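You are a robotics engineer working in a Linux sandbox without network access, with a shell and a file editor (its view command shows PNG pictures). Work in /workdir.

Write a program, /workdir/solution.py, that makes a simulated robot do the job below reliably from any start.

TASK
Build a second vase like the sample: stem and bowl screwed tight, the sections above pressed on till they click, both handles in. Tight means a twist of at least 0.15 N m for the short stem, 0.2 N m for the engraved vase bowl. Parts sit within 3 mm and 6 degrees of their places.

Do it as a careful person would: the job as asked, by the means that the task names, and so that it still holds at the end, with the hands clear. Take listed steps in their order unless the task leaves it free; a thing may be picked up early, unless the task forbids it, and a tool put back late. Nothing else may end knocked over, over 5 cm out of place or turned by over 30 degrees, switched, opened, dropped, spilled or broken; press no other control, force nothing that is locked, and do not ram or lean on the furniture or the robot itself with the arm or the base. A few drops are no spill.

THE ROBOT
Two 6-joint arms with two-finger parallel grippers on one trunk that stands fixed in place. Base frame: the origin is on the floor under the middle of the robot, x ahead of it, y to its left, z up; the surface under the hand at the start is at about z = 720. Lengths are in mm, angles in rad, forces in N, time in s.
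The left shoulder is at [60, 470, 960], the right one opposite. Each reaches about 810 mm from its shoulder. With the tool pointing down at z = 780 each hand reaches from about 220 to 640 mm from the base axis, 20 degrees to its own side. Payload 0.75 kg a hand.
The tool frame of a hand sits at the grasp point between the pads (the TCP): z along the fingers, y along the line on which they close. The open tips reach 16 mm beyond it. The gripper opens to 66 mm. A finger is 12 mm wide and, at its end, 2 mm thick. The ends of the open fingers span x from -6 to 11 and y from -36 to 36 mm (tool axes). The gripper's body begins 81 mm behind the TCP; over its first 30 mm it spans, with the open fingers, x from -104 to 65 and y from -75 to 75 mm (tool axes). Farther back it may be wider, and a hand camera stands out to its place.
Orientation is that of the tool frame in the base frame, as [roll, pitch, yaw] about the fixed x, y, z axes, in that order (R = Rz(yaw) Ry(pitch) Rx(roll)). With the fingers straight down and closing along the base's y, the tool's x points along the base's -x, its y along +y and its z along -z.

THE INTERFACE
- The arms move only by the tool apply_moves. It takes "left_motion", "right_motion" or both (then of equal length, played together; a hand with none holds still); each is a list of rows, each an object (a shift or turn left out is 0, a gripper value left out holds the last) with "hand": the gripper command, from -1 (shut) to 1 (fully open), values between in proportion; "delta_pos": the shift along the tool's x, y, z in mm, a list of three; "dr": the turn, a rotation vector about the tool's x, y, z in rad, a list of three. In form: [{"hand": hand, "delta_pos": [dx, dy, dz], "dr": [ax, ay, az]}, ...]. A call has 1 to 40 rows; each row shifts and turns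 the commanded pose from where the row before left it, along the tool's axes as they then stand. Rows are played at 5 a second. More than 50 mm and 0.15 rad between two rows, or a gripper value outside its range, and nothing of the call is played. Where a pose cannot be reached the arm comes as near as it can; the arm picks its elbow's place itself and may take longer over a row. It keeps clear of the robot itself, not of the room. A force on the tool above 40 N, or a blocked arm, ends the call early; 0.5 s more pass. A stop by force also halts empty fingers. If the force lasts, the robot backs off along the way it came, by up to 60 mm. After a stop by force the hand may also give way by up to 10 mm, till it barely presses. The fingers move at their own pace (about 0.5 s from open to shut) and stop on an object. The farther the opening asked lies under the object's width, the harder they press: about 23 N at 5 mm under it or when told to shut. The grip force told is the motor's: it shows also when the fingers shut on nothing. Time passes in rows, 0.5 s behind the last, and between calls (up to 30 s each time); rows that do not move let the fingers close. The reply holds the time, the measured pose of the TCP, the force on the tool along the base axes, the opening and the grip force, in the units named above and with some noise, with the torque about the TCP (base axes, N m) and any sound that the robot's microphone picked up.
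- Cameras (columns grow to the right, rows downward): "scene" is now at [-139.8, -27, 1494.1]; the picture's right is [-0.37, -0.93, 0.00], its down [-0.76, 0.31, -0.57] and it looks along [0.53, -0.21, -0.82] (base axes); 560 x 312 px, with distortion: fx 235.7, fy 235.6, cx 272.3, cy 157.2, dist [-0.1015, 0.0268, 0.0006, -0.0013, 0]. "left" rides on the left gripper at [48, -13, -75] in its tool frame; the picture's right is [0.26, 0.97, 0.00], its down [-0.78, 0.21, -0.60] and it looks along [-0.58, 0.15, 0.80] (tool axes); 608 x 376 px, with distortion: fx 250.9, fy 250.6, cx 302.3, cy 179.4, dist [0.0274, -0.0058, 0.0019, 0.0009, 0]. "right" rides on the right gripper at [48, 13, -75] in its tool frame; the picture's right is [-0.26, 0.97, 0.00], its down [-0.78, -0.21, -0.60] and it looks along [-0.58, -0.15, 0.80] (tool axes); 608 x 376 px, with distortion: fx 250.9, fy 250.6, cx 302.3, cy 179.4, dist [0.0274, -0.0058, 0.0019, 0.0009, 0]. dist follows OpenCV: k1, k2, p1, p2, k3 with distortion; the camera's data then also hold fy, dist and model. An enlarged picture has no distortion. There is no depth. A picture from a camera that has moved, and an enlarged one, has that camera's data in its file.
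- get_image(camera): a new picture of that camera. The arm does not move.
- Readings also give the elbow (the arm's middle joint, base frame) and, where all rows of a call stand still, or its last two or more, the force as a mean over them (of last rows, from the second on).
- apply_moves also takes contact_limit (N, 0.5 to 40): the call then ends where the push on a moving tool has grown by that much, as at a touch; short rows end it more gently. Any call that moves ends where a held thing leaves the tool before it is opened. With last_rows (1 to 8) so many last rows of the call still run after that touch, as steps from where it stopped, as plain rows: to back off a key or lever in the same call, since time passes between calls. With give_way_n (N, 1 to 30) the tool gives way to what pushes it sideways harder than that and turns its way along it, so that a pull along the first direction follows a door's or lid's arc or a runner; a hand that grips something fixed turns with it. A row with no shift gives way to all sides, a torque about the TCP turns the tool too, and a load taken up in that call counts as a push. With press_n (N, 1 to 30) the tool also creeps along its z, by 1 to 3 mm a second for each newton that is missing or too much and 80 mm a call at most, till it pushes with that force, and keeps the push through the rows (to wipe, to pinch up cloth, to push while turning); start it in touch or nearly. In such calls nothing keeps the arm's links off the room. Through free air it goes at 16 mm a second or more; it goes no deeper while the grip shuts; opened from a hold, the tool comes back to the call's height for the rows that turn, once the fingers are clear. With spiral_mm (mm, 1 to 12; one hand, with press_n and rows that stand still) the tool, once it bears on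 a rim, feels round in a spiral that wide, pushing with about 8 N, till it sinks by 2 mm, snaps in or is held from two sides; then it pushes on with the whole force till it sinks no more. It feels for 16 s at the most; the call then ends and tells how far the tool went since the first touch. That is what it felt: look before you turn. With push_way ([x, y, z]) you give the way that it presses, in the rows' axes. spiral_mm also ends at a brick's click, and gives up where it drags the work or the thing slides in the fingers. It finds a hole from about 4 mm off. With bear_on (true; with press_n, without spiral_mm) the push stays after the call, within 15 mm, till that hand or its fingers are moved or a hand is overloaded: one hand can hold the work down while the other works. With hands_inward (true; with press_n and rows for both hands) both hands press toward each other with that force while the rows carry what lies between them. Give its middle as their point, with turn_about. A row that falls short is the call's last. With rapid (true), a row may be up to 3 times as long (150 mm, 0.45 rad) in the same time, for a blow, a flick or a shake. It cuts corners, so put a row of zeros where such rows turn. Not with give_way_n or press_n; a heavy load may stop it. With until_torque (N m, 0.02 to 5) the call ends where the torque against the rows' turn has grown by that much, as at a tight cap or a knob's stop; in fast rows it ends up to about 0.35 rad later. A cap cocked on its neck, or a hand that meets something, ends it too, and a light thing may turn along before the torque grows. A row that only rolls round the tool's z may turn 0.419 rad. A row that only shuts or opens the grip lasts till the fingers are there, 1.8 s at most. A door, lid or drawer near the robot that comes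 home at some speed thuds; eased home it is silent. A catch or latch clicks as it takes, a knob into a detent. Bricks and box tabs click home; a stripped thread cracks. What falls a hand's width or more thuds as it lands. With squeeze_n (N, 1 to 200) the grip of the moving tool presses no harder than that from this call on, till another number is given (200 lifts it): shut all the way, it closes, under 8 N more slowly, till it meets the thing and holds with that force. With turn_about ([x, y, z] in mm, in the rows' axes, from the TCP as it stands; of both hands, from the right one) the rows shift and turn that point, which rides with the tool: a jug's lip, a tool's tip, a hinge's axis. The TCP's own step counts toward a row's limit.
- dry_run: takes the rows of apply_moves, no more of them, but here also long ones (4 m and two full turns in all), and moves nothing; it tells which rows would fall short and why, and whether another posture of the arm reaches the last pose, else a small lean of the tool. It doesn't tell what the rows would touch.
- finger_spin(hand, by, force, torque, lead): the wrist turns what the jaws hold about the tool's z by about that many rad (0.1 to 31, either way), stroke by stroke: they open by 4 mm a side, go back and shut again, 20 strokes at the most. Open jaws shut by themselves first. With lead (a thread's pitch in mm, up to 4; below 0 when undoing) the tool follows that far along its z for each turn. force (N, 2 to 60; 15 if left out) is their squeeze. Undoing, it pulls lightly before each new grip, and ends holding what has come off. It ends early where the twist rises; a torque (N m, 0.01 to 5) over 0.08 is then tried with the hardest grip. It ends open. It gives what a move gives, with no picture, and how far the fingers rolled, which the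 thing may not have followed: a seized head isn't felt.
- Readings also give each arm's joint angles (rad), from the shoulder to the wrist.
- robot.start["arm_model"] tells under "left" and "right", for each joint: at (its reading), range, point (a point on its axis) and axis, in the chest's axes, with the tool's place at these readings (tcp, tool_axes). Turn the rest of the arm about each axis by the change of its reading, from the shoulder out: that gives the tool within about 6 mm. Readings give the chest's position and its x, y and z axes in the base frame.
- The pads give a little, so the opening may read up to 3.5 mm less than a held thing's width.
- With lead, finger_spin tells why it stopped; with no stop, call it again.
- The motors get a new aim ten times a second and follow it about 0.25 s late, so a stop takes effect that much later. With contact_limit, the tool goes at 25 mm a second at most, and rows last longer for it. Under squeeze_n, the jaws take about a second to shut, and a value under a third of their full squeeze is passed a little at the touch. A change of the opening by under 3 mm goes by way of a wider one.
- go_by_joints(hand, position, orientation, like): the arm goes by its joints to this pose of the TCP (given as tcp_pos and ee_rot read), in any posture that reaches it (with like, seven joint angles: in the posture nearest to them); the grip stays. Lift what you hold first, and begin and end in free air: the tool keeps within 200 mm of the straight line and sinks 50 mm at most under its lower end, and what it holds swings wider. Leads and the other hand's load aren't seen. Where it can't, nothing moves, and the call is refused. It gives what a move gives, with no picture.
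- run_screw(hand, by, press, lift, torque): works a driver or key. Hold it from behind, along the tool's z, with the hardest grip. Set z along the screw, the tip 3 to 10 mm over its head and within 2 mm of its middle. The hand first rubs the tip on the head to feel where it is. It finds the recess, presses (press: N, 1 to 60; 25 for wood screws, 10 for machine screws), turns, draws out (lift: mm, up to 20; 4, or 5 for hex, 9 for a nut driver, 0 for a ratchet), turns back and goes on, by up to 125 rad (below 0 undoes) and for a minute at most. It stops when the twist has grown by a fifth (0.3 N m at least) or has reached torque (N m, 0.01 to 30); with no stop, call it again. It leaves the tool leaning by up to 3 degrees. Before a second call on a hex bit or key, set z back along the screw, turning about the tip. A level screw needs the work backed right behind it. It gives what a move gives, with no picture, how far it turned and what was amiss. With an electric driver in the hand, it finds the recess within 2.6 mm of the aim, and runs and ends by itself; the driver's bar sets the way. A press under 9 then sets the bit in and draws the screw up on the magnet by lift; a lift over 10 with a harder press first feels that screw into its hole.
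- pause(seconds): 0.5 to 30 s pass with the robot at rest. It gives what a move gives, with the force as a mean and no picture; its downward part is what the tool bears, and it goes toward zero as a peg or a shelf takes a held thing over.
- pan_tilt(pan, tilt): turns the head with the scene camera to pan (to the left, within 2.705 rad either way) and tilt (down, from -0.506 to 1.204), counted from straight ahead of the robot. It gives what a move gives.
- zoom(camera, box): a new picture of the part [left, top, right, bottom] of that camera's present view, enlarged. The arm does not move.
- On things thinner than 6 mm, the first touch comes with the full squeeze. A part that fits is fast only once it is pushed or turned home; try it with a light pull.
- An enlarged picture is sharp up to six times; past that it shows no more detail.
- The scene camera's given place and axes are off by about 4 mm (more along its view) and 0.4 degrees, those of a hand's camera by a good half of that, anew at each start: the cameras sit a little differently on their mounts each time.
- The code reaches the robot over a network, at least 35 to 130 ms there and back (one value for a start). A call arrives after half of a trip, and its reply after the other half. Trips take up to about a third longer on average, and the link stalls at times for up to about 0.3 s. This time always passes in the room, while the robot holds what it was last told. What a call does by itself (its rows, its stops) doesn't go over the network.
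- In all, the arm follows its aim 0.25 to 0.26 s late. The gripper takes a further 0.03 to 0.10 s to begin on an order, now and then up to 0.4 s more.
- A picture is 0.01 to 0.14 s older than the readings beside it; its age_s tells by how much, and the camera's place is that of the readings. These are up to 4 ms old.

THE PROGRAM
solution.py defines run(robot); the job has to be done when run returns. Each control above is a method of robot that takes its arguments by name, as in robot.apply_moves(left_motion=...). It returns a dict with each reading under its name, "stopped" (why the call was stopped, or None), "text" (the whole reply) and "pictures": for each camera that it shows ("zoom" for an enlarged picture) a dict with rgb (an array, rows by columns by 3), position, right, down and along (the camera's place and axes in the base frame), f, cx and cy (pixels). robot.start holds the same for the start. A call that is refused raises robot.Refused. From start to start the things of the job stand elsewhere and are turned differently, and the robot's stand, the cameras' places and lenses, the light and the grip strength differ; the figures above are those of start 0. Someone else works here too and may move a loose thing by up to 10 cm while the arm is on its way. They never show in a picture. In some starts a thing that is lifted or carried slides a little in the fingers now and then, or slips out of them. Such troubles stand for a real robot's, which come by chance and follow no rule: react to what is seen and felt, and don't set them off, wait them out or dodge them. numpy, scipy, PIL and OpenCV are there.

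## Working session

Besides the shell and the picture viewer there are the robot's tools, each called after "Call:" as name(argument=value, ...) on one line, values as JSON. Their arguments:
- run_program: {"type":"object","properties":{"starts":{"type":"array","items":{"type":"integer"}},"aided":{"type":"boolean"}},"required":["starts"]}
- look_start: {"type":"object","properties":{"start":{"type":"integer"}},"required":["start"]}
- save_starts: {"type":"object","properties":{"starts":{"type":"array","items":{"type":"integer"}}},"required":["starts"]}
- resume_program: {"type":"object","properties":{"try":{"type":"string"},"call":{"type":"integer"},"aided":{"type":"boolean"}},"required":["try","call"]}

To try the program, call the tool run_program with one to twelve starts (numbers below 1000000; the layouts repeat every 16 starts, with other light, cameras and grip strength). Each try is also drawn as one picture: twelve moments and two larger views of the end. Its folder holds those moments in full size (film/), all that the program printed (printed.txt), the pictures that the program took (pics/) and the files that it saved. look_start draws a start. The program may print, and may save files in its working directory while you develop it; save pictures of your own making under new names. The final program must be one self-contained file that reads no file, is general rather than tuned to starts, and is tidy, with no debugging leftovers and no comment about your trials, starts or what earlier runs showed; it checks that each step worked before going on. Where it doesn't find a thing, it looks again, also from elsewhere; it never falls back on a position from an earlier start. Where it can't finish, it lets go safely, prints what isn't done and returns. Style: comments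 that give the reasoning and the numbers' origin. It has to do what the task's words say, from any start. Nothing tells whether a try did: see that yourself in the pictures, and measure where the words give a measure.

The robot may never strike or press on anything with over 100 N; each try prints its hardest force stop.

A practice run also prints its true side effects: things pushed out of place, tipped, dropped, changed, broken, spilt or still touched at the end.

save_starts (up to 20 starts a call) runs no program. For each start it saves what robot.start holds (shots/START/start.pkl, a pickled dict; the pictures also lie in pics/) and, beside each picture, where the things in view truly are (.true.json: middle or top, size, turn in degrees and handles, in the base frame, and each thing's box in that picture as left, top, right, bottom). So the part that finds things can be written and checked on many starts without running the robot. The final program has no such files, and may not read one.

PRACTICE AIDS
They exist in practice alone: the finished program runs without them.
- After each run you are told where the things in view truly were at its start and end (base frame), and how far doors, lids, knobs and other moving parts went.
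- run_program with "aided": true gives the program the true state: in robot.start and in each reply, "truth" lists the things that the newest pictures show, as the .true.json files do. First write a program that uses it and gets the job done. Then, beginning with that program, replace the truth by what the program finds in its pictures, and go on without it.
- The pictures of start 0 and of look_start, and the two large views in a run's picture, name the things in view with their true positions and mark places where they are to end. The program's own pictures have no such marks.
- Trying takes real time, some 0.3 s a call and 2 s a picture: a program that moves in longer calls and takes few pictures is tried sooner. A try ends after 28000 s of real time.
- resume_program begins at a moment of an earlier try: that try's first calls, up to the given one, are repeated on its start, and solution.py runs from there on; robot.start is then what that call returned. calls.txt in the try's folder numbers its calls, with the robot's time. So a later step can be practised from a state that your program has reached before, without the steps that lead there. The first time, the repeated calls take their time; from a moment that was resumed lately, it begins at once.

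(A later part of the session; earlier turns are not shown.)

```bash
cd /workdir; cat src/f_*.py src/g_*.py
```

```text
# ---------------------------------------------------------------- the cell

WALL = 1e5      # a post this wide is a straight wall


class Cell:
    """The robot with its cameras, and what is known of the things on the table."""

    def __init__(self, robot):
        self.robot, self.arms, self.heard = robot, {}, ''
        self.lenses = {name: View(picture) for name, picture in robot.start['pictures'].items()}
        self.greys = {}                 # the table's colour in each camera
        self.head_error = np.eye(4)     # takes the head camera's told pose to its true one
        self.things = {}                # name: Thing. The new vase is the foot with more and more pieces.
        self.missing = dict(KIT)        # name: pieces, of what has yet to be found
        self.vacated = []               # posts of parts that have been taken away: there is table
        self.random = np.random.default_rng(0)
        self.whim = 0.0                 # chance added to costs after a failure, so that another way is tried
        for hand in ('left', 'right'):
            self.arms[hand] = Arm(self, hand)
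        self.left, self.right = self.arms.values()

    def call(self, name, **options):
        reply = getattr(self.robot, name)(**options)
        if 'left_tcp_pos' in reply:
            for arm in self.arms.values():
                arm.take(reply)
        self.heard += ''.join(line for line in reply['text'].splitlines() if 'heard' in line)
        return reply

    def look(self, camera, at=None, span=30.0):
        """A picture; with `at`, enlarged so that it reaches about `span` mm above and below that point."""
        lens, arm = self.lenses[camera], self.arms.get(camera)
        if arm is not None:
            lens.pose = arm.tool @ arm.mount
        if at is None:
            picture = self.call('get_image', camera=camera)['pictures'][camera]
        else:
            half = np.clip(span * lens.scale(at) / lens.size[1], 1 / 12, 1 / 2) * lens.size
            middle = np.clip(lens.project(at), half, lens.size - half)
            corners = [int(round(v)) for v in (*(middle - half), *(middle + half))]
            picture = self.call('zoom', camera=camera, box=corners)['pictures']['zoom']
        if camera not in self.greys:    # each camera's first picture shows mostly table at its top
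            self.greys[camera] = np.median(np.float32(picture['rgb'])[:120].reshape(-1, 3), axis=0)
        view = View(picture, None, self.greys[camera])
        view.pose = lens.pose = self.head_error @ view.pose if arm is None else lens.pose
        if arm is not None:
            view.fingers = [Body(fingers(arm.gap), inverse(arm.mount))]
        return view

    # -- what stands where

    def standing(self, *but):
        return [thing for name, thing in self.things.items()
                if name not in but and all(thing is not arm.held for arm in self.arms.values())]

    def scenery(self, *but):
        return [body for thing in self.standing(*but) for body in thing.bodies(drawn=False)]

    def posts(self, *but):
        """What the arms keep clear of: the things, the robot's plate, and the unknown tools behind the kit."""
        back = max((thing.place[0] for thing in self.things.values()), default=WALL) + 170
        return [(PLATE_EDGE - WALL, 0, WALL, PLATE_TOP), (back + WALL, 0, WALL, TABLE + 150)] + [
            post for thing in self.standing(*but) for post in thing.posts()]

    @property
    def floor(self):
        """Hands stay above low clutter, and above anything that has not been found."""
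        return TABLE + max([30] + [place[2, 3] + shape.height for pieces in self.missing.values() for shape, place in pieces])

    def in_reach(self, P):
        return P[0] > PLATE_EDGE and min(norm((P - arm.chain.shoulder)[:2]) for arm in self.arms.values()) < 780

    # -- going places

    def park(self, arm):
        """Takes the arm up and to its own side, out of the head's view of the table."""
        side = np.sign(arm.chain.shoulder[1])
        q = arm.reach(facing([280, 500 * side, 1080], 0.13 * side, 0.1))
        return np.abs(q - arm.q).max() < 0.05 or arm.travel(q, self.posts())

    def go(self, arm, T, then=(), **options):
        """Takes the tool to the pose T. The other arm gives way if it stands there or at the poses that follow."""
        postures = arm.reach([T, *then])
        if arm.apart(postures, arm.other.q).min() < 10 or not arm.travel(postures[0], self.posts(), **options):
            if not (self.park(arm.other) and arm.travel(postures[0], self.posts(), **options)):
                raise Trouble(f'the {arm.hand} arm finds no way')

    def visit(self, arm, targets, turn=None, lean=None):
        """Takes the hand to where its camera sees the most of some points on the table. False if there is no such place."""
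        choices, posts, plate = [], self.posts(), [Body(PLATE, np.eye(4))]
        for _ in range(90):
            P = self.random.choice(targets) + self.random.normal(0, 90, 3)
            P[2] = self.floor + self.random.uniform(100, 190)
            T = facing(P, heading(P - arm.chain.shoulder), self.random.uniform(-0.2, 0.7) if lean is None else lean,
                       self.random.uniform(-2.5, 2.5) if turn is None else turn)
            q = arm.postures(T)
            if q[2] < 2.4 and arm.clearance(q, posts) > 45:
                eye = apply(T, arm.mount[:3, 3])
                seen = (unit(targets - eye) @ T[:3, :3] @ unit(vec(-0.4, 0, 0.9)) > 0.92) & ~hidden(targets, eye, plate)
                choices.append((np.sum(seen / np.linalg.norm(targets - eye, axis=1)), q))
        choices.sort(key=lambda choice: -choice[0])
        return any(worth > 0 and arm.travel(q, posts) for worth, q in choices[:3])

    def watch(self, arm, P, busy):
        """Puts the arm's camera where it sees P from the side, clear of the other arm's postures `busy`."""
        posts, scenery = self.posts(), self.scenery('foot') + [Body(PLATE, np.eye(4))]
        ray = unit(vec(-0.42, 0.1 * np.sign(arm.chain.shoulder[1]), 0.9))     # passes between the open fingers
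        points = P + np.array([(x, y, z) for x, y in ((15, 0), (-15, 0), (0, 15), (0, -15)) for z in (-15, 0, 15)])

        def cost(q):
            if np.isnan(q[0]) or arm.room(q, posts, OPEN) < 15 or arm.apart(q, busy) < 25:
                return math.inf
            T = arm.tool_at(q)
            eye = apply(T, arm.mount[:3, 3])
            askew = norm(swing(P - eye, T[:3, :3] @ ray))
            return norm(P - eye) / 100 + 2 * abs(unit(eye - P)[2] - 0.15) + 4 * hidden(points, eye, scenery).mean() + 15 * askew ** 2

        choices = []
        for aside, slope, far in itertools.product((0, -0.2, 0.2, -0.4, 0.4), (0.15, 0.3, 0.45, 0.6), (240, 270, 300, 340, 390)):
            T = facing([0, 0, 0], heading(P - arm.chain.shoulder) + aside, math.pi / 2 - slope - 0.44)
            q = arm.postures(shifted(T, P - apply(T, arm.mount[:3, 3] + far * ray)))
            choices.append((cost(q) + 0.5 * abs(aside), q))
        choices.sort(key=lambda choice: choice[0])
        if choices[0][0] < math.inf and cost(arm.q) < choices[0][0] + 0.5:
            return True
        return any(price < math.inf and arm.apart(q, arm.other.q) > 10 and arm.travel(q, posts, opening=OPEN)
                   for price, q in choices[:6])

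    # -- finding things

    def overview(self):
        """Enlarged pictures from the head, of all the table that the arms can reach."""
        for arm in self.arms.values():
            self.park(arm)
        return [self.look('scene', vec(x, y, TABLE + 20), 150) for y in (380, 60, -260) for x in (330, 560)]

    def seek(self, views):
        """Looks for the missing things in some views. True if nothing that matters is missing any more."""
        for name, thing in search(views, self.missing, self.standing(), self.in_reach).items():
            self.things[name] = thing
            del self.missing[name]
        return set(self.missing) <= {'sign'}

    def confirm(self, name, views):
        """Fits a thing anew in the view that shows it best. If it is not there, it is missing from now on."""
        thing, others = self.things[name], self.scenery(name)
        thing.stand(TABLE)
        view = best_view(views, thing, others)
        slide_onto(view, thing, others, 9)
        if pin_down(view, thing, others) < 0.5 * enough(thing):
            self.missing[name] = self.things.pop(name).pieces
        return name in self.things

    def tour(self, views):
        """Looks for what is missing with the hands' cameras, first where the given views could not see."""
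        points = np.array([(x, y, TABLE + 10) for x in range(200, 760, 40) for y in range(-480, 680, 40)], float)
        points = points[[self.in_reach(P) for P in points]]
        seen = np.any([view.shows(points) & ~hidden(points, view.eye, self.scenery() + view.screens) for view in views], axis=0)
        middle = np.mean([thing.place for thing in self.things.values()] or points, axis=0)
        points = points[np.argsort(np.linalg.norm(points - middle, axis=1) - 400 * ~seen)]
        for _ in range(16):
            arm = min(self.arms.values(), key=lambda a: norm(points[0] - a.chain.shoulder))
            near = np.linalg.norm(points - points[0], axis=1) < 70
            self.park(arm.other)
            if self.visit(arm, points[near]):
                view = self.look(arm.hand)
                if self.seek([view]):
                    return
                near = view.shows(points, 40) & (view.depth(points) < 330) & ~hidden(points, view.eye, self.scenery() + view.screens)
            points = points[1:][~near[1:]]
            if len(points) == 0:
                break
        raise Trouble('cannot find: ' + ', '.join(self.missing))

    def review(self):
        """Checks from the head that everything stands where it is thought to, and finds what doesn't."""
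        views = self.overview()
        for name, thing in list(self.things.items()):
            others = self.scenery(name)
            if thing in self.standing() and exposure(best_view(views, thing, others), thing, others)[1] > 0.8:
                self.confirm(name, views)
        if not self.seek(views):
            self.tour(views)

    def survey(self):
        """Finds everything, and where the hands and their cameras truly are."""
        for arm in self.arms.values():
            arm.resync()
        self.call('pan_tilt', pan=0.05, tilt=0.9)
        self.lenses['scene'] = View(self.call('get_image', camera='scene')['pictures']['scene'])
        views = self.overview()
        self.seek(views)
        if len(self.things) < 4:
            raise Trouble('the head does not see the kit')
        views += self.calibrate(views)
        if not self.seek(views):
            self.tour(views)

    # -- calibration

    def find_mount(self, arm, view):
        """The camera's place on the hand, from where it sees the open fingers."""
        view.pose, view.fingers = arm.first_mount, []
        # Here the world is the tool frame; the plate of the base frame lies far outside the picture.
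        fit([(view, Mover(view.eye, 2.5, 0.003))], [Body(fingers(arm.gap), np.eye(4))], (5, 4, 3, 2, 1.5, 1, 0.7))
        arm.mount = arm.first_mount = view.pose
        view.pose, view.fingers = arm.tool @ arm.mount, [Body(fingers(arm.gap), inverse(arm.mount))]

    def resect(self, view, reaches):
        """Fits a camera's pose to the things. Returns its covariance, or None if too few edges agree."""
        camera = Mover(view.eye, 10, 0.05)
        counts = fit([(view, camera)], [body for thing in self.standing() for body in thing.bodies()], reaches)
        return camera.cov if share(counts) > 0.4 and counts[:, 1].sum() > 80 else None

    def sight(self, arm, view):
        """Finds the hand camera's true pose in a view; the readings may be off by several degrees."""
        bodies, expected, best = [body for thing in self.standing() for body in thing.bodies()], view.pose, (-1, None)
        for roll in np.radians(np.arange(-8, 9, 2) if not arm.sightings else (-2, 0, 2)):
            view.pose = expected @ frame(R=rot([0, 0, roll]))
            shift, score = best_shift(view, bodies, bodies, 39 if len(arm.sightings) < 3 else 19)
            if score > best[0]:
                best = score, view.pose @ frame(R=rot([shift[1] / 280, -shift[0] / 280, 0]))
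        view.pose = best[1]
        return self.resect(view, (10, 7, 5, 3, 2, 1.5))

    def calibrate(self, overview):
        """Sights the things from postures that differ in every joint, then fits things and cameras together."""
        places, shots = np.array([thing.place + 10 * UP for thing in self.standing('sign')]), []
        for arm in self.arms.values():
            for k, (turn, lean) in enumerate(((0, 0.1), (1.2, 0.0), (-1.2, 0.3), (0, 0.5), (0.6, -0.1), (-0.6, 0.1)) * 2):
                if len(arm.sightings) < 6 and self.visit(arm, places, turn, lean):
                    view = self.look(arm.hand)
                    if not arm.sightings:
                        self.find_mount(arm, view)
                    cov = self.sight(arm, view)
                    if cov is not None:
                        shots.append((arm, arm.q, view))
                        arm.sightings.append((arm.q, view.pose, cov))
                        arm.learn()
            if len(arm.sightings) < 3:
                raise Trouble(f'the {arm.hand} camera does not recognise the kit')
            self.park(arm)
        head = Mover(overview[0].eye, 6, 0.01)
        movers = {thing: Mover(thing.middle, (8, 8, 0.01), (0, 0, 0.1)) for thing in self.standing()}
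        fit([(view, head) for view in overview] + [(view, Mover(view.eye, 10, 0.05)) for _, _, view in shots],
            [body for thing, mover in movers.items() for body in thing.bodies(mover)], (3, 2, 1.2))
        self.head_error = head.motion
        for thing, mover in movers.items():
            thing.pose = mover.motion @ thing.pose
        for arm in self.arms.values():
            refitted = [(q, view, self.resect(view, (1.2,))) for whose, q, view in shots if whose is arm]
            arm.sightings = [(q, view.pose, cov) for q, view, cov in refitted if cov is not None]
            arm.learn()
        return [view for _, _, view in shots]


# ---------------------------------------------------------------- choosing grasps and places

# Where the pads meet each part: height on the part, distance behind the fingertips, the gap they then
# read and the opening to come with. They hold the widest ring, the foot by its stud, a handle by its top.
Grip = collections.namedtuple('Grip', 'height depth gap opening')
GRIPS = {'foot': Grip(32, 6, 7.0, 36), 'bead': Grip(5.5, 2, 35.3, 56), 'stem': Grip(15, 4.5, 26.7, 50),
         'bowl': Grip(45, 5, 56.6, OPEN), 'band': Grip(8, 4, 58.0, OPEN), 'shoulder': Grip(7, 3.5, 57.4, OPEN),
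         'collar': Grip(7.5, 3.5, 30.7, 52), 'neck': Grip(14, 4, 22.9, 46), 'knop': Grip(12, 5, 28.8, 52),
         'mouth': Grip(44, 7, 52.1, OPEN), 'handle': Grip(77.5, 6.5, 7.3, 32), 'block': Grip(16, 6, 49.0, OPEN)}
PARTS = {**SHAPES, 'handle': HANDLE, 'block': BLOCK}
Grasp = collections.namedtuple('Grasp', 'cost arm tool balls')      # tool: its pose in the part's frame
AWKWARD = 2.5       # the cost from which another way is looked for


def pinch(name, towards, lean):
    """The tool's pose in a part's frame when the middles of the pads meet it. The fingers close level."""
    grip = GRIPS[name]
    return facing([6 if name == 'handle' else 0, 0, grip.height], towards, lean) @ frame([-PAD, 0, grip.depth - TIP])


def holds(name):
    """The costs and the poses of all ways to hold a part."""
    if name == 'handle':    # leaning so that the hand will clear the vase's mouth
        ways = [(3 * abs(lean - 0.52), math.pi, lean) for lean in (0.42, 0.52, 0.65, 0.8)]
    else:
        free = {'shoulder': 0.55, 'block': 0.1}.get(name, math.pi)      # off the lugs; flat on the block's sides
        ways = [(2 * abs(lean) + 0.3 * (lean < 0), towards, lean) for towards in np.arange(36) * math.pi / 18
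                if abs(wrap(towards, math.pi)) < free for lean in (0, 0.15, 0.3, 0.45, 0.6, 0.72, -0.2, -0.4, -0.6)]
    return np.array([way[0] for way in ways]), np.array([pinch(name, *way[1:]) for way in ways])


def approach(name, T):
    """The tool's poses, on a new axis before the last two: at a grip, over the part, and back from there for a look."""
    over = shifted(T, UP * (PARTS[name].height - GRIPS[name].height + GRIPS[name].depth + 5))
    return np.stack([T, over, over @ frame([0, 0, -78 if name == 'block' else -32])], -3)


def all_round(T, count=24, cost=0.0):
    return [(cost, T @ frame(R=rot(UP * 2 * math.pi * k / count))) for k in range(count)]


def crowding(room):
    """The cost of coming close to something. The balls are 3 to 8 mm bigger than the hand."""
    return np.where(room > 1, np.maximum(14 - room, 0) / 5, math.inf)


def strain(arm, name, poses, posts):
    """The costs of series of tool poses (close to things, nearly stretched, wrist turned far), and their postures."""
    q = arm.postures(poses)
    able = np.isfinite(q).all((1, 2))
    costs = np.full(len(q), math.inf)
    if able.any():
        costs[able] = crowding(arm.room(q[able], posts, GRIPS[name].opening, low=True).min(1)) \
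            + 3 * np.maximum(0.8 - q[able, :, 2].min(1), 0) + np.abs(q[able, 0]) @ vec(0, 0, 0, 0.5, 0, 0.15)
    return costs, q


class Planner(Cell):
    """Chooses the arm, the grasp and the place for each move."""

    @property
    def vase(self):
        return self.things['foot']

    def piece(self, name):
        """A section's pose in the vase's frame; None if it isn't on yet."""
        return next((place for shape, place in self.vase.pieces if shape is SHAPES[name]), None)

    def grasps(self, name, pose, posts):
        """The ways in which either arm can take a part that stands at a pose, the easiest first."""
        prices, poses = holds(name)
        found = []
        for arm in [self.right] if name == 'handle' else self.arms.values():
            costs, q = strain(arm, name, approach(name, pose @ poses), posts)
            costs += prices + self.whim * self.random.random(len(costs))
            able = costs < math.inf
            if able.any():
                found += map(Grasp, costs[able], itertools.repeat(arm), poses[able], arm.balls(q[able], GRIPS[name].opening))
        return sorted(found, key=lambda grasp: grasp.cost)

    def best_goal(self, name, arm, tool, goals):
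        """Of the goals (cost, pose of the part), the easiest one to reach with a grasp: its cost and pose."""
        tools = np.array([goal for _, goal in goals]) @ tool
        posts = self.posts(name, 'foot') if goals[0][1][2, 3] > TABLE + 10 else self.posts(name)
        costs, _ = strain(arm, name, np.stack([tools, shifted(tools, UP * 45)], 1), posts)
        costs += [cost for cost, _ in goals] + self.whim * self.random.random(len(costs))
        return costs.min(), goals[costs.argmin()][1]

    def easiest(self, name, posts):
        """The cost of the easiest grasp on a part, as it stands among some posts."""
        return min((grasp.cost for grasp in self.grasps(name, self.things[name].pose, posts)), default=math.inf)

    def plan(self, name, grasps, goals):
        """The easiest of the grasps that also reaches one of the goals, with the cost of both."""
        best, tried = Grasp(math.inf, None, None, None), collections.Counter()
        for grasp in grasps if goals else []:
            kind = grasp.arm, round(grasp.tool[2, 0], 2)        # grasps of the same lean reach much the same goals
            tried[kind] += 1
            if grasp.cost < best.cost and tried[kind] <= 2:
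                cost = grasp.cost + self.best_goal(name, grasp.arm, grasp.tool, goals)[0]
                best = grasp._replace(cost=cost) if cost < best.cost else best
        return best

    def seats(self, name):
        """The poses in which a section may sit on the vase, each with a cost."""
        seat = self.vase.pose @ frame(UP * SEATS[name])
        if name == 'shoulder':      # best with a lug toward the arm that brings the handles
            seat = seat @ frame(R=rot(UP * (heading(self.right.chain.shoulder - self.vase.place) - heading(seat[:3, 0]))))
            return [(2 * abs(wrap(k * math.pi / 12, math.pi)), T) for k, (_, T) in enumerate(all_round(seat))]
        if name == 'mouth':         # on the sample a petal points along the lugs
            return all_round(seat @ frame(R=self.piece('shoulder')[:3, :3]), 8)
        return all_round(seat)

    @staticmethod
    def tower(site, name):
        """The posts of the vase when a section's turn comes. It wanders by a centimetre while it is screwed."""
        count = ORDER.index(name)
        posts = Thing(KIT['sample'][:count], frame(site)).posts()
        return [(x, y, radius + 10, top) for x, y, radius, top in posts]

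    def free_places(self, name, room, posts):
        """Places for a thing with some mm of room to the posts; among the kit, where the table is known to be."""
        known = np.array([post for thing in self.things.values() for post in thing.posts()] + self.vacated)
        radius = PARTS[name].radius
        front, back = max((known[:, 0] - known[:, 2]).min() + radius + 15, PLATE_EDGE + 95), known[:, 0].max()
        right, left = known[:, 1].min() + radius, known[:, 1].max() + 60
        places = np.array([(x, y, TABLE) for x in np.arange(front, max(back, front + 1), 12) for y in np.arange(right, left, 12)])
        return places[distance(np.c_[places, np.full(len(places), radius)], posts) > room]

    def resting_places(self, name, reserved=()):
        """Poses on the table, with costs, from which a thing is easily taken: parts by the left hand, handles by the right.

        reserved: posts that will be there later.
        """
        thing, posts = self.things[name], self.posts(name) + list(reserved)
        places = self.free_places(name, 22, posts)
        costs = np.linalg.norm(places - thing.place, axis=1) / 500
        if len(places) == 0:
            return []
        if name == 'block':
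            poses = np.array([frame(P, thing.pose[:3, :3]) for P in places])
            for _, place in thing.pieces[1:]:
                costs += strain(self.right, 'handle', approach('handle', poses @ place @ pinch('handle', math.pi, 0.52)), posts)[0]
            return [(costs[k], poses[k]) for k in np.argsort(costs)[:60] if costs[k] < math.inf]
        poses = np.array([frame(P, rot(UP * heading(P - self.left.chain.shoulder))) for P in places])
        costs += np.min([2 * lean + strain(self.left, name, approach(name, poses @ pinch(name, 0, lean)), posts)[0]
                         for lean in (0, 0.3)], axis=0)
        # Both the easiest places and the easy ones nearest to the right arm, which may have to bring it.
        nearest = costs + np.linalg.norm(places - self.right.chain.shoulder, axis=1) / 40
        chosen = set(np.argsort(costs)[:6]) | set(np.argsort(nearest)[:30:3])
        return [goal for k in chosen if costs[k] < math.inf for goal in all_round(poses[k], 12, costs[k])]

    def on_site(self, name, places):
        """Whether a loose part would have to make way for the foot at each of the places."""
        return np.linalg.norm((places - self.things[name].place)[..., :2], axis=-1) < SHAPES['foot'].radius + SHAPES[name].radius + 16

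    def choose_site(self):
        """Where to build: in easy reach of both arms, and so that the growing vase stands in the way of few parts."""
        foot, places = self.vase, self.free_places('foot', 16, self.posts(*ORDER))
        places = np.vstack([foot.place, places])
        to_left, to_right = (np.linalg.norm((places - arm.chain.shoulder)[:, :2], axis=1) for arm in self.arms.values())
        # Beyond 490 mm the left hand can't stand upright over the mouth, beyond 675 the right can't bring a handle.
        costs = (np.maximum(to_left - 450, 0) + np.maximum(to_right - 630, 0) + 20 * np.maximum(to_left - 485, 0)
                 + 20 * np.maximum(to_right - 670, 0)) / 40 + self.whim * self.random.random(len(places))
        costs[0] -= 1.0
        # The left hand has to swing all round while it screws.
        costs += crowding(distance(np.c_[places + UP * 165, 90 + 0 * costs], self.posts(*ORDER)) + 14) * 3
        order = np.argsort(costs)[:120]
        for count, name in enumerate(ORDER[1:], 1):
            grasps = self.grasps(name, self.things[name].pose, self.posts(*ORDER[:count + 1]))[:200:2]
            prices, balls = np.array([grasp.cost for grasp in grasps]), np.array([grasp.balls for grasp in grasps])
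            for k in order:
                if self.on_site(name, places[k]):
                    costs[k] += 1.5 * AWKWARD
                elif grasps:
                    extra = np.min(prices + crowding(distance(balls, self.tower(places[k], name)).min((1, 2)))) - prices[0]
                    costs[k] += min(extra, AWKWARD)     # at worst the part is set aside first
        return places[order[np.argmin(costs[order])]]
```

```bash
cd /workdir; cat src/h_*.py
```

```text
# ---------------------------------------------------------------- the job

# A thread: its pitch, how far above the seat it catches, the fingertips' height on the part (just over a ledge that
# takes the push) and their gap there, the twist asked, and the push for the last stroke. Only the foot's friction on
# the table holds against the twist, with about 0.016 N m for each newton of push.
Thread = collections.namedtuple('Thread', 'pitch catch tips gap twist push')
THREADS = {'stem': Thread(1.25, 3.9, 23.0, 23.0, 0.15, 19), 'bowl': Thread(1.5, 4.6, 51.2, 52.0, 0.2, 26)}
STROKE = 5.4        # rad; the wrist rolls 3.05 either way


class Job(Planner):
    """The steps of the job. Each can be begun again after a trouble."""

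    def __init__(self, robot):
        super().__init__(robot)
        self.site = None            # where the vase is to be built
        self.block_home = None      # where the handles' block stood, if it had to be moved

    # -- taking things and standing them down

    def holder(self, name):
        return next((arm for arm in self.arms.values() if name in self.things and arm.held is self.things[name]), None)

    def take(self, name, grasp, piece=None):
        """Looks at a thing from just above, grips it and lifts it. A handle is that `piece` of the block."""
        arm, source = grasp.arm, name if piece is None else 'block'
        thing, place = self.things[source], np.eye(4) if piece is None else piece[1]
        poses = approach(name, thing.pose @ place @ grasp.tool)
        self.go(arm, poses[2], poses[:2], opening=GRIPS[name].opening)
        middle = apply(thing.pose @ place, PARTS[name].middle)
        if not self.confirm(source, [self.look(arm.hand, middle, PARTS[name].bound + 14)]):
            raise Trouble(f'the {source} is not where it was')
        grip, over, _ = approach(name, thing.pose @ place @ grasp.tool)
        arm.settle(over, (PAD, 0, TIP), 1.0)
        arm.lower(arm.tool[2, 3] - grip[2, 3], 12)
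        if piece is None:
            self.vacated += thing.posts()
            arm.close_on(thing, GRIPS[name].gap)
        else:
            arm.close_on(Thing([(HANDLE, np.eye(4))], thing.pose @ place), GRIPS[name].gap)
            thing.pieces = [other for other in thing.pieces if other is not piece]
            self.things[name] = arm.held
            arm.rise(PEG + 6, 3)
        arm.rise(45)

    def regard(self, arm):
        """Finds anew how the load sits in the fingers, since it may have slid."""
        thing = arm.held
        view, mover = self.look(arm.hand, thing.middle, thing.shape.bound + 10), Mover(thing.middle, 3, 0.08)
        mover.advance(np.r_[drift(view, thing.bodies(), thing.bodies(), thing.middle, 6), 0, 0, 0])
        if share(fit([(view, None)], thing.bodies(mover), (4, 2.5, 1.5, 1))) > 0.5:
            arm.carry(mover.motion @ thing.pose)

    def release(self, arm):
        """Takes the load off the joints, opens the fingers and draws them back."""
        arm.press(0)
        arm.let_go(arm.gap + 20)
        arm.glide(arm.tool @ frame([0, 0, -52]))

    def put(self, name, goals):
        """Stands what a hand holds on the table, at the easiest of the goals."""
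        arm, thing = self.holder(name), self.things[name]
        cost, goal = self.best_goal(name, arm, inverse(arm.hold), goals) if goals else (math.inf, None)
        if cost == math.inf:
            raise Trouble(f'there is no place for the {name}')
        T = goal @ inverse(arm.hold)
        self.go(arm, shifted(T, UP * 45), [T])
        self.regard(arm)
        arm.glide(shifted(goal @ inverse(arm.hold), UP * 3), 6)
        arm.touch_down()
        self.release(arm)
        thing.stand(TABLE)

    def move(self, name, goals):
        """Moves a thing to one of the goals. False if neither arm can."""
        if self.holder(name) is None:
            grasp = self.plan(name, self.grasps(name, self.things[name].pose, self.posts(name)), goals)
            if grasp.arm is None:
                return False
            self.take(name, grasp)
        self.put(name, goals)
        return True

    def set_aside(self, name, reserved=()):
        return self.move(name, self.resting_places(name, reserved))

    def make_room(self, name):
        """If no hand gets at a part, sets aside the neighbour that is in the way."""
        if self.holder(name) is not None or self.easiest(name, self.posts(name)) < math.inf:
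            return
        place = self.things[name].place
        loose = [other for other in ORDER[1:] if other in self.things and other != name]
        for other in sorted(loose, key=lambda other: norm(self.things[other].place - place))[:3]:
            if self.easiest(name, self.posts(name, other)) < math.inf and self.set_aside(other, [(*place[:2], 75, TABLE + 50)]):
                return
        raise Trouble(f'no hand gets at the {name}')

    def prepare(self):
        """Brings the foot to the building site, and sets aside what the growing vase would hide from the hands."""
        if self.site is None or self.whim and self.holder('foot') is None:
            self.site = self.choose_site()
        for name in ORDER[1:]:
            if self.on_site(name, self.site) and self.holder('foot') is None:
                self.make_room(name)
                self.set_aside(name, self.tower(self.site, 'mouth'))
        if self.holder('foot') is not None or norm(self.site - self.vase.place) > 10:
            self.make_room('foot')
            if not self.move('foot', all_round(frame(self.site))):
                raise Trouble('the foot cannot be brought to its place')
        for count, name in enumerate(ORDER[2:], 2):
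            posts, tower = self.posts(*ORDER[:count + 1]), self.tower(self.vase.place, name)
            if self.easiest(name, posts + tower) > self.easiest(name, posts) + 1.5:
                self.set_aside(name, tower)

    def fetch(self, name):
        """Takes a section so that it can be put on the vase; by way of a resting place if it would be awkward."""
        for relay in (True, False):
            self.make_room(name)
            grasp = self.plan(name, self.grasps(name, self.things[name].pose, self.posts(name)), self.seats(name))
            if grasp.cost < AWKWARD or not (relay and self.set_aside(name)):
                break
        if grasp.arm is None:
            raise Trouble(f'no hand can bring the {name}')
        self.take(name, grasp)

    # -- putting parts on the vase

    def observe(self, arm, joint, first=False):
        """Fits the vase and the part at a joint to pictures from the working hand and, from the side, the other one.

        The part is the hand's load, or else the top section. Both come out as the working hand sees them, so the
        error of its readings drops out. `joint` is a point on the vase. Returns the part's pose.
        """
        vase, P = self.vase, apply(self.vase.pose, joint)
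        own, side = self.look(arm.hand, P + 12 * UP, 46), self.look(arm.other.hand, P + 15 * UP, 55)
        axis = apply(vase.pose, UP * joint[2])
        vase.pose = upright(vase.pose, axis)
        load = [] if arm.held is None else arm.held.bodies()
        hand, others = [Body(fingers(arm.gap), arm.tool)] + load, self.scenery('foot')
        side.pose = shifted(side.pose, -drift(side, hand if first else hand + vase.bodies(), hand + vase.bodies() + others, P, 14))
        for view, reach in ((side, 10), (own, 7), (side, 4)) * first:
            vase.pose = shifted(vase.pose, drift(view, vase.bodies(), vase.bodies() + hand + others, P, reach))
        below = Mover(axis, 3 if first or not load else 0.7, (0.008, 0.008, 0.1 if first else 0.02))
        bodies = vase.bodies(below)
        part = load[0] if load else max(bodies, key=lambda body: body.pose[2, 3])
        part.mover = Mover(apply(arm.tool, [PAD, 0, 10]), 2, 0.04) if load else Mover(part.pose[:3, 3], 3, (0.01, 0.01, 0.1))
        scene = bodies + hand + others
        counts = fit([(own, None), (side, Mover(P, 3, 0.008))], scene, (3.5, 2.5, 1.5, 1, 0.7, 0.5))
        if min(share(counts[:len(bodies)]), share(counts[scene.index(part)])) < 0.5:
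            raise Trouble('the pictures do not show the vase and its part where they should be')
        vase.pose = below.motion @ vase.pose
        if load:
            arm.carry(part.mover.motion @ part.pose)
        return part.mover.motion @ part.pose

    def come_over(self, arm, T, then, joint):
        """Takes the hand to the pose T near the vase, and the other one to where it sees a joint and is not in the way."""
        self.go(arm, T, then)
        if not self.watch(arm.other, apply(self.vase.pose, joint) + 15 * UP, arm.reach([T, *then])):
            raise Trouble(f'the {arm.other.hand} camera gets no view of the vase')

    def insert(self, arm, goal, depth, rest, outward=0.0):
        """Lowers the hand's load to `rest` mm over its goal (a pose on the vase). It engages from `depth` mm up."""
        joint = goal[:3, 3] + UP * depth / 2

        def over(height, out=0.0):
            return self.vase.pose @ goal @ frame([out, 0, height]) @ inverse(arm.hold)

        def error():
            return apply(inverse(self.vase.pose @ goal), arm.held.place)

        self.come_over(arm, over(depth + 22, outward), [over(depth + 12), over(0)], joint)
        self.regard(arm)
        arm.glide(over(depth + 12), 6)
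        self.observe(arm, joint, first=True)
        within = 0.45 if outward else 0.7       # a peg has 0.45 mm of play a side; chamfers lead a section in from 1.2 mm
        for _ in range(5):
            arm.settle(over(depth + 2.2), arm.hold[:3, 3], 0.8 * within)
            self.observe(arm, joint)
            if norm(error()[:2]) < within and error()[2] > depth + 0.3:
                self.heard = ''
                return arm.lower(error()[2] - rest, 6)
        raise Trouble('the part does not come to rest over its place')

    def attach(self, arm, name, goal, highest):
        """Checks that the load has come down on its goal, and leaves it there as a piece of the vase."""
        self.observe(arm, goal[:3, 3])
        found = inverse(self.vase.pose @ goal) @ arm.held.pose
        if found[2, 3] > highest or norm(swing(found[:3, 2], UP)) > 0.1:
            raise Trouble(f'the {name} stands {found[2, 3]:.1f} mm over its seat')
        turn = heading(found[:3, 0]) * (name != 'handle')
        self.vase.pieces.append((self.things.pop(name).shape, goal @ frame(UP * found[2, 3] * (name in THREADS), rot(UP * turn))))
        self.release(arm)

    def add(self, name):
        """Puts a section on the vase: the bead lies loose, threads are set on their first turn, the rest is clicked home."""
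        if self.piece(name) is not None:
            return
        if self.holder(name) is None:
            self.fetch(name)
        arm = self.holder(name)
        goal = inverse(self.vase.pose) @ self.best_goal(name, arm, inverse(arm.hold), self.seats(name))[1]
        depth = max(place[2, 3] + shape.height for shape, place in self.vase.pieces) - SEATS[name]
        if name == 'bead' or name in THREADS:
            rest = THREADS[name].catch if name in THREADS else 0.0
            self.insert(arm, goal, depth, rest - 0.5)
            return self.attach(arm, name, goal, rest + 1.5)
        self.insert(arm, goal, depth, 1.5)
        for force in range(6, 24, 3):       # they snap in at 9 to 12 N; one step more closes the joint
            clicked = 'snap' in self.heard
            arm.press(force)
            if clicked:
                break
        self.attach(arm, name, goal, 2.0 if 'snap' in self.heard else 0.4)

    def grip_top(self, name, tips, gap, roll):
        """Grips the top section from above with the left hand, the wrist rolled to an angle. Returns the section's pose."""
        arm, joint, pose = self.left, UP * SEATS[name], self.vase.pose @ self.piece(name)

        def over(height, turn=roll):
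            P = apply(pose, UP * (tips + height))
            return facing(P, heading(P - arm.chain.shoulder), 0, turn) @ frame([-PAD, 0, -TIP])

        first = norm(arm.tool[:3, 3] - over(10)[:3, 3]) > 15
        if first:
            arm.let_go(gap + 20)
            self.come_over(arm, over(30), [over(0, roll * part) for part in (1, 0.5, 0, -0.5, -1)], joint)
            arm.glide(over(16))
        else:
            arm.roll(roll - rotvec(over(0, 0)[:3, :3].T @ arm.tool[:3, :3])[2])
        pose = self.observe(arm, joint, first)
        arm.settle(over(7), (PAD, 0, TIP), 0.8)
        arm.lower(arm.tool[2, 3] - over(0)[2, 3], 8)
        height = apply(inverse(self.vase.pose), pose[:3, 3])[2] - SEATS[name]
        self.vase.pose = shifted(self.vase.pose, pose[:3, 3] - apply(self.vase.pose, joint + UP * height))
        arm.close_on(self.vase, gap)
        return height

    def leave_top(self, level):
        """Lets go of the vase, which stands on the table at a level, and lifts the fingers off the top section's grip."""
        self.left.press(0)
        self.left.let_go(self.left.gap + 20)
        self.vase.stand(level)
        self.left.rise(10)

    def screw(self, name):
        """Screws a section down, stroke by stroke, till the wrist feels the twist that the task asks."""
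        arm, thread, idle = self.left, THREADS[name], []
        for stroke in range(9):
            height = self.grip_top(name, thread.tips, thread.gap, -STROKE / 2)
            level, last, twists = self.vase.place[2], stroke >= 3, []        # both threads run for just over three turns
            # The wrist's own friction and the running thread show in the reading too.
            enough = 1.15 * thread.twist + np.clip(np.median(idle or [0.1]), 0.06, 0.14)
            arm.press(thread.push + 3 * min(stroke - 3, 3) if last else 12, 4)
            count = 6 if last else 3
            while len(twists) < count and not (len(twists) > 1 and last and min(twists[-2:]) > enough - 0.02
                                               and np.mean(twists[-2:]) > enough):
                arm.orbit(STROKE / count, thread.pitch * STROKE / count / (2 * math.pi))
                twists.append(arm.torque[2])
            idle += twists * (not last)
            tight = last and np.mean(twists[-2:]) > enough
            self.leave_top(level)
            height = np.clip(height, 0, thread.catch) - thread.pitch * STROKE / (2 * math.pi)
            self.piece(name)[2, 3] = SEATS[name] + (0 if tight else max(height, 0))
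            if tight and height < 1.0:
                return arm.rise(30)
        raise Trouble(f'the {name} does not get tight')

    def turn_vase(self, angle):
        """Turns the vase by its mouth; clockwise, so that the foot's friction tightens the threads."""
        grip = GRIPS['mouth']
        self.grip_top('mouth', grip.height - grip.depth, grip.gap, -angle / 2)
        level = self.vase.place[2]
        self.left.orbit(angle)
        self.leave_top(level)
        self.left.rise(20)

    def add_handle(self, count):
        """Stands a handle in a free socket, which is first turned toward the right arm."""
        placed = [place for shape, place in self.vase.pieces if shape is HANDLE]
        if len(placed) == count:
            return
        arm = self.right
        sockets = [self.piece('shoulder') @ socket for socket in SOCKETS]
        sockets = [socket for socket in sockets if all(norm((socket - place)[:3, 3]) > 20 for place in placed)]

        def to_turn(socket):
            angle = heading((self.vase.pose @ socket)[:3, 0]) - heading(arm.chain.shoulder - self.vase.place)
            return (angle + 0.3) % (2 * math.pi) - 0.3

        socket = min(sockets, key=to_turn)
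        if to_turn(socket) > 0.3:
            self.turn_vase(min(to_turn(socket), STROKE))
        if self.holder('handle') is None:
            self.fetch_handle([(0.0, self.vase.pose @ socket)])
        self.insert(arm, socket, PEG, 0.3, outward=45)
        self.attach(arm, 'handle', socket, 2.0)

    def fetch_handle(self, goals):
        """Draws the handle that is easiest to get at from the block, which is moved first if the hand has no room."""
        for may_move in (True, False):
            block, choices = self.things['block'], []
            for piece in block.pieces[1:]:
                rest = Thing([other for other in block.pieces if other is not piece], block.pose)
                grasps = self.grasps('handle', block.pose @ piece[1], self.posts('block') + rest.posts())
                choices.append((self.plan('handle', grasps, goals), piece))
            grasp, piece = min(choices, key=lambda choice: choice[0].cost)
            if grasp.arm is not None:
                return self.take('handle', grasp, piece)
            self.block_home = block.pose if self.block_home is None else self.block_home
            if not (may_move and self.set_aside('block')):
                break
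        raise Trouble('the hand gets at no handle')

    def return_block(self):
        home = self.block_home
        if home is not None:
            goals = [(math.hypot(x, y) / 5, shifted(home, [x, y, 0])) for x in range(-16, 17, 8) for y in range(-16, 17, 8)]
            if not self.move('block', goals):
                raise Trouble('the block cannot be put back')
            self.block_home = None

    def inspect(self):
        """With the hands clear, checks from the head that every piece of the vase shows in its place."""
        for arm in self.arms.values():
            self.park(arm)
        vase = self.vase
        view = self.look('scene', vase.place + UP * 145, 150)
        if not self.confirm('foot', [view]):
            raise Trouble('the vase is not where it was built')

    # -- troubles

    def recover(self):
        """Frees the hands from what they were at, and looks at the whole table again."""
        for arm in self.arms.values():
            standing = arm.held is not None and arm.held.place[2] < TABLE + 6
            if standing or arm.held is None and arm.gap < OPEN - 2:
                thing = arm.held
                arm.let_go(arm.gap + 20)
                if standing:
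                    thing.stand(TABLE)
            if arm.room(arm.q, self.posts()) < 20:
                arm.glide(arm.tool @ frame([0, 0, -55]) if arm.held is None else shifted(arm.tool, UP * 30))
        self.review()

    def persist(self, step, *arguments):
        """Does a step; after a trouble it looks again and tries anew, each time a little differently."""
        for attempt in range(6):
            self.whim = 0.3 * max(attempt - 1, 0)
            try:
                if attempt:
                    self.recover()
                return step(*arguments)
            except (Trouble, self.robot.Refused) as trouble:
                print(f'Trouble: {trouble}')
        raise Trouble('it fails again and again')

    def give_up(self):
        """Stands down what the hands still hold and takes them out of the way."""
        for name in list(self.things):
            with contextlib.suppress(Trouble, self.robot.Refused):
                if self.holder(name) is not None:
                    self.set_aside(name)
        for arm in self.arms.values():
            with contextlib.suppress(Trouble, self.robot.Refused):
                self.park(arm)

    def steps(self):
        steps = [('find the kit', self.survey), ('prepare the site', self.prepare)]
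        for name in ORDER[1:]:
            steps += [(f'put on the {name}', self.add, name)] + [(f'screw the {name} tight', self.screw, name)] * (name in THREADS)
        return steps + [('put in the first handle', self.add_handle, 1), ('put in the second handle', self.add_handle, 2),
                        ('put the block back', self.return_block), ('check the vase', self.inspect)]


def run(robot):
    job = Job(robot)
    steps = job.steps()
    for k, (_, *step) in enumerate(steps):
        try:
            job.persist(*step)
        except Trouble:
            job.give_up()
            print('Not done: ' + '; '.join(what for what, *_ in steps[k:]))
            return
    print('The vase is built.')
```

```bash
cd /workdir; wc -l runs/028_start*/log.txt; awk '$1>=640' runs/028_start0/log.txt | cut -c1-200
```

```text
  353 runs/028_start0/log.txt
  295 runs/028_start5/log.txt
  648 total
 641 1145       lower 16.6 [-1.    0.73 -0.14] F [-0.1  0.8  0.9]
 642 1146       close gap 7.0 of 7.3 hold [37.63 -0.19 78.88]
 648 1177    watch left True moved far 241 slope 0.28
 649 1177       regard 0.90 [-2.1  -0.06  1.95] [ 0.4 -3.7  0.4]
 652 1179     observe first vase 673:0.94 top 1:0.04 fing 0.99 part 234:0.88 slid [ 0.7  0.1 -1.8] vase [ 0.7 -0.8 -1.5] cam [0.7 1.1 0.1] rel [-0.38 -2.2 ] z 168.9 tilt 2.5
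 661 1191       settle 9 calls [0.06 4.03 0.61] [ 0.8 -0.4  0.4]
 663 1191     observe  vase 701:0.94 top 0:0.00 fing 0.99 part 243:0.92 slid [0.5 0.  0.2] vase [-0.1  0.2  0.4] cam [0.6 1.2 0.5] rel [-0.14 -4.58] z 156.7 tilt 1.5
 671 1201       settle 8 calls [-0.57  1.6  -1.38] [ 0.4 -0.2 -0.1]
 673 1201     observe  vase 677:0.94 top 0:0.00 fing 0.99 part 241:0.88 slid [-0.4 -0.1 -0.1] vase [-0.2  0.1 -0.1] cam [0.4 1.4 0.3] rel [ 1.03 -1.53] z 159.9 tilt 0.1
 682 1212       settle 9 calls [-0.67  1.65 -1.51] [ 0.4 -0.2  0.1]
 684 1212     observe  vase 685:0.94 top 0:0.00 fing 1.00 part 241:0.89 slid [ 0.1  0.  -0. ] vase [-0.  -0.1 -0. ] cam [0.2 1.3 0.2] rel [ 0.66 -1.64] z 159.7 tilt 0.5
 695 1225       settle 11 calls [-1.95  4.25  2.01] [ 0.8 -0.4  0.3]
 697 1225     observe  vase 696:0.94 top 0:0.00 fing 0.99 part 238:0.89 slid [ 0.1 -0.   0. ] vase [ 0.1 -0.3 -0. ] cam [0.5 1.2 0.2] rel [ 1.85 -4.02] z 156.1 tilt 1.2
 705 1236       settle 8 calls [-0.05  2.5  -0.74] [ 0.6 -0.3  0.2]
 707 1236     observe  vase 686:0.94 top 0:0.00 fing 1.00 part 243:0.91 slid [-0.1 -0.   0.2] vase [-0.1  0.   0.2] cam [0.5 1.1 0.4] rel [ 0.19 -2.43] z 158.5 tilt 0.4
 707 1236  TROUBLE the part does not come to rest over its place insert < add_handle < logged
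 707 1236  RECOVER
 717 1261    confirm sample True match 0.59 moved [-0.1  0.1  0.1] err [10.9 -8.1]
 717 1261    confirm block True match 0.72 moved [ 5.  -0.7  0.7] err [ 8.8 -7.4]
 717 1261    confirm sign True match 1.01 moved [-0.  0.  0.] err [ 8.4 -7.5]
 717 1261    confirm foot True match 0.68 moved [-1.8  1.9 -0.7] err [ 7.  -5.2]
 720 1284    watch left True moved far 239 slope 0.28
 721 1284       regard 0.90 [-0.76 -0.18 -0.12] [ 0.3 -1.6  0. ]
 724 1287     observe first vase 668:0.94 top 0:0.00 fing 0.99 part 235:0.90 slid [ 0.5 -0.  -0.1] vase [ 0.8 -0.4  0.5] cam [0.4 1.5 0. ] rel [-0.02  0.07] z 165.8 tilt 1.2
 735 1300       settle 11 calls [-0.16  3.8   1.23] [ 1.1 -0.6  0.1]
 737 1300     observe  vase 698:0.94 top 0:0.00 fing 0.99 part 246:0.90 slid [ 0.2 -0.   0.1] vase [ 0.1 -0.1  0.1] cam [0.6 1.2 0.5] rel [-0.04 -3.86] z 156.7 tilt 1.4
 740 1304       settle 3 calls [0.18 0.27 1.02] [ 0.4 -0.1 -0. ]
 742 1304     observe  vase 686:0.94 top 0:0.00 fing 1.00 part 246:0.89 slid [ 0. -0.  0.] vase [ 0.1 -0.1  0. ] cam [0.6 1.2 0.5] rel [-0.24 -0.16] z 157.1 tilt 0.4
 745 1309       lower 12.8 [-0.55 -0.11  0.01] F [0.9 1.7 1.4]
 747 1309     observe  vase 734:0.94 top 0:0.00 fing 0.99 part 159:0.94 slid [ 0.4  0.  -0.2] vase [-0.5 -0.2  0.6] cam [0.1 0.9 1.1] rel [-0.42 -0.39] z 143.7 tilt 0.6
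 750 1315 STEP 14 put in the second handle real 1843
 757 1348    watch right True moved far 240 slope 0.13
 760 1350     observe first vase 730:0.81 top 41:0.51 fing 0.75 vase [-0.4  0.4  0.7] cam [ 0.4  1.3 -0.6] rel [-0.02 -0.07] z 244.6 tilt 0.7
 763 1354       settle 3 calls [-0.28  0.44  0.06] [0.1 0.  0.2]
 765 1356       lower 6.9 [-1.22  0.45 -0.67] F [ 4.3 -3.7  1.4]
 766 1357       close gap 52.7 of 52.1 hold [  3.91   0.98 297.21]
 767 1363       orbit 3.2 [-4.39 -5.02  0.19] F [ 1.6 -2.4 -0.3] tz 0.15 gap 52.7
 771 1368   take block right lean 0.30 cost 2.2
 773 1374    confirm block True match 0.62 moved [-2.2  1.6 -0.5] err [ 6.6 -5.8]
 778 1380       settle 5 calls [-0.09  0.77 -0.29] [-0.3 -0.2 -0.1]
 781 1383       lower 19.3 [-0.64  0.91 -0.2 ] F [-2.4 -1.7  1.7]
 782 1385       close gap 49.2 of 49.0 hold [ 8.43  0.19 25.05]
 784 1388 # apply_moves stopped in row 3 (right hand): the held thing left the tool; the commanded pose is now the measured one
 785 1389  TROUBLE the right arm stopped: stopped in row 3 (right hand): the held thing left the tool; the commanded pose is now the measured one play < send < follow < travel < go < put
 785 1389  RECOVER
 797 1413    confirm sample True match 0.58 moved [-0.  0. -0.] err [10.9 -8.1]
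 797 1413    confirm block True match 0.73 moved [-14.2  -5.5 -54. ] err [ 8.7 -7. ]
 797 1413    confirm sign True match 1.01 moved [ 0. -0. -0.] err [ 8.4 -7.5]
 797 1413    confirm foot True match 0.65 moved [-5.6  0.1 -1. ] err [ 6.5 -5.1]
 797 1413   take handle right lean 0.80 cost 3.0
 799 1422    confirm block True match 0.73 moved [-2.2  2.3 -2.2] err [ 6.6 -4.7]
 801 1425       settle 2 calls [-0.43  0.71 -0.89] [ 0.4 -0.  -0.2]
 804 1428       lower 17.0 [-0.24  0.22 -0.15] F [0.  0.4 0.8]
 805 1430       close gap 7.1 of 7.3 hold [54.41  0.37 67.7 ]
 810 1454    watch left True moved far 239 slope 0.29
 811 1454       regard 0.94 [ 0.3  -0.74  3.14] [-0.1 -2.6 -0.5]
 814 1456     observe first vase 614:0.88 top 55:0.31 fing 1.00 part 229:0.92 slid [ 0.3  0.  -1.8] vase [ 1.  -1.   0.4] cam [-0.1  0.5  0.9] rel [-4.05 -1.49] z 166.4 tilt 0.9
 817 1461       settle 3 calls [-0.18 -0.19 -0.55] [ 0.1 -0.3 -0.2]
 819 1461     observe  vase 603:0.88 top 57:0.40 fing 0.99 part 233:0.93 slid [ 0.5  0.  -0.1] vase [ 0.1 -0.1  0.2] cam [0.1 0.3 1.2] rel [-0.13 -0.03] z 158.3 tilt 0.6
 822 1466       lower 14.0 [-0.76 -0.07  0.59] F [0.6 0.9 1.6]
 824 1466     observe  vase 608:0.84 top 49:0.29 fing 0.96 part 219:0.94 slid [0.5 0.  0.3] vase [-0.7  0.   0.2] cam [-0.6  0.1  1.1] rel [-0.21 -0.11] z 144.2 tilt 0.4
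 827 1472 STEP 15 put the block back real 2041
 827 1472   take block right lean 0.30 cost 1.5
 829 1477    confirm block True match 0.52 moved [ 0.4 -2.1  0.6] err [ 7.  -5.9]
 832 1481       settle 3 calls [-0.56  0.48 -0.92] [-0.3  0.2  0.5]
 835 1484       lower 19.9 [-0.96  0.48 -0.34] F [-2.3 -0.7  1.3]
 836 1486       close gap 49.4 of 49.0 hold [ 9.   -1.45 25.26]
 839 1491       regard 0.97 [-0.28  1.08 -1.27] [ 0.2 -0.6 -0.1]
 843 1497       touch [ 1.69  0.14 -2.64] F [-5.1 -1.9  7.9]
 846 1502   put block [ 507.1  -250.84  720.  ]
 846 1502 STEP 16 check the vase real 2070
 849 1518    confirm foot True match 0.63 moved [-0.7  2.   0.8] err [ 6.  -5.3]
 849 1518 END real 2086 cpu 94
```

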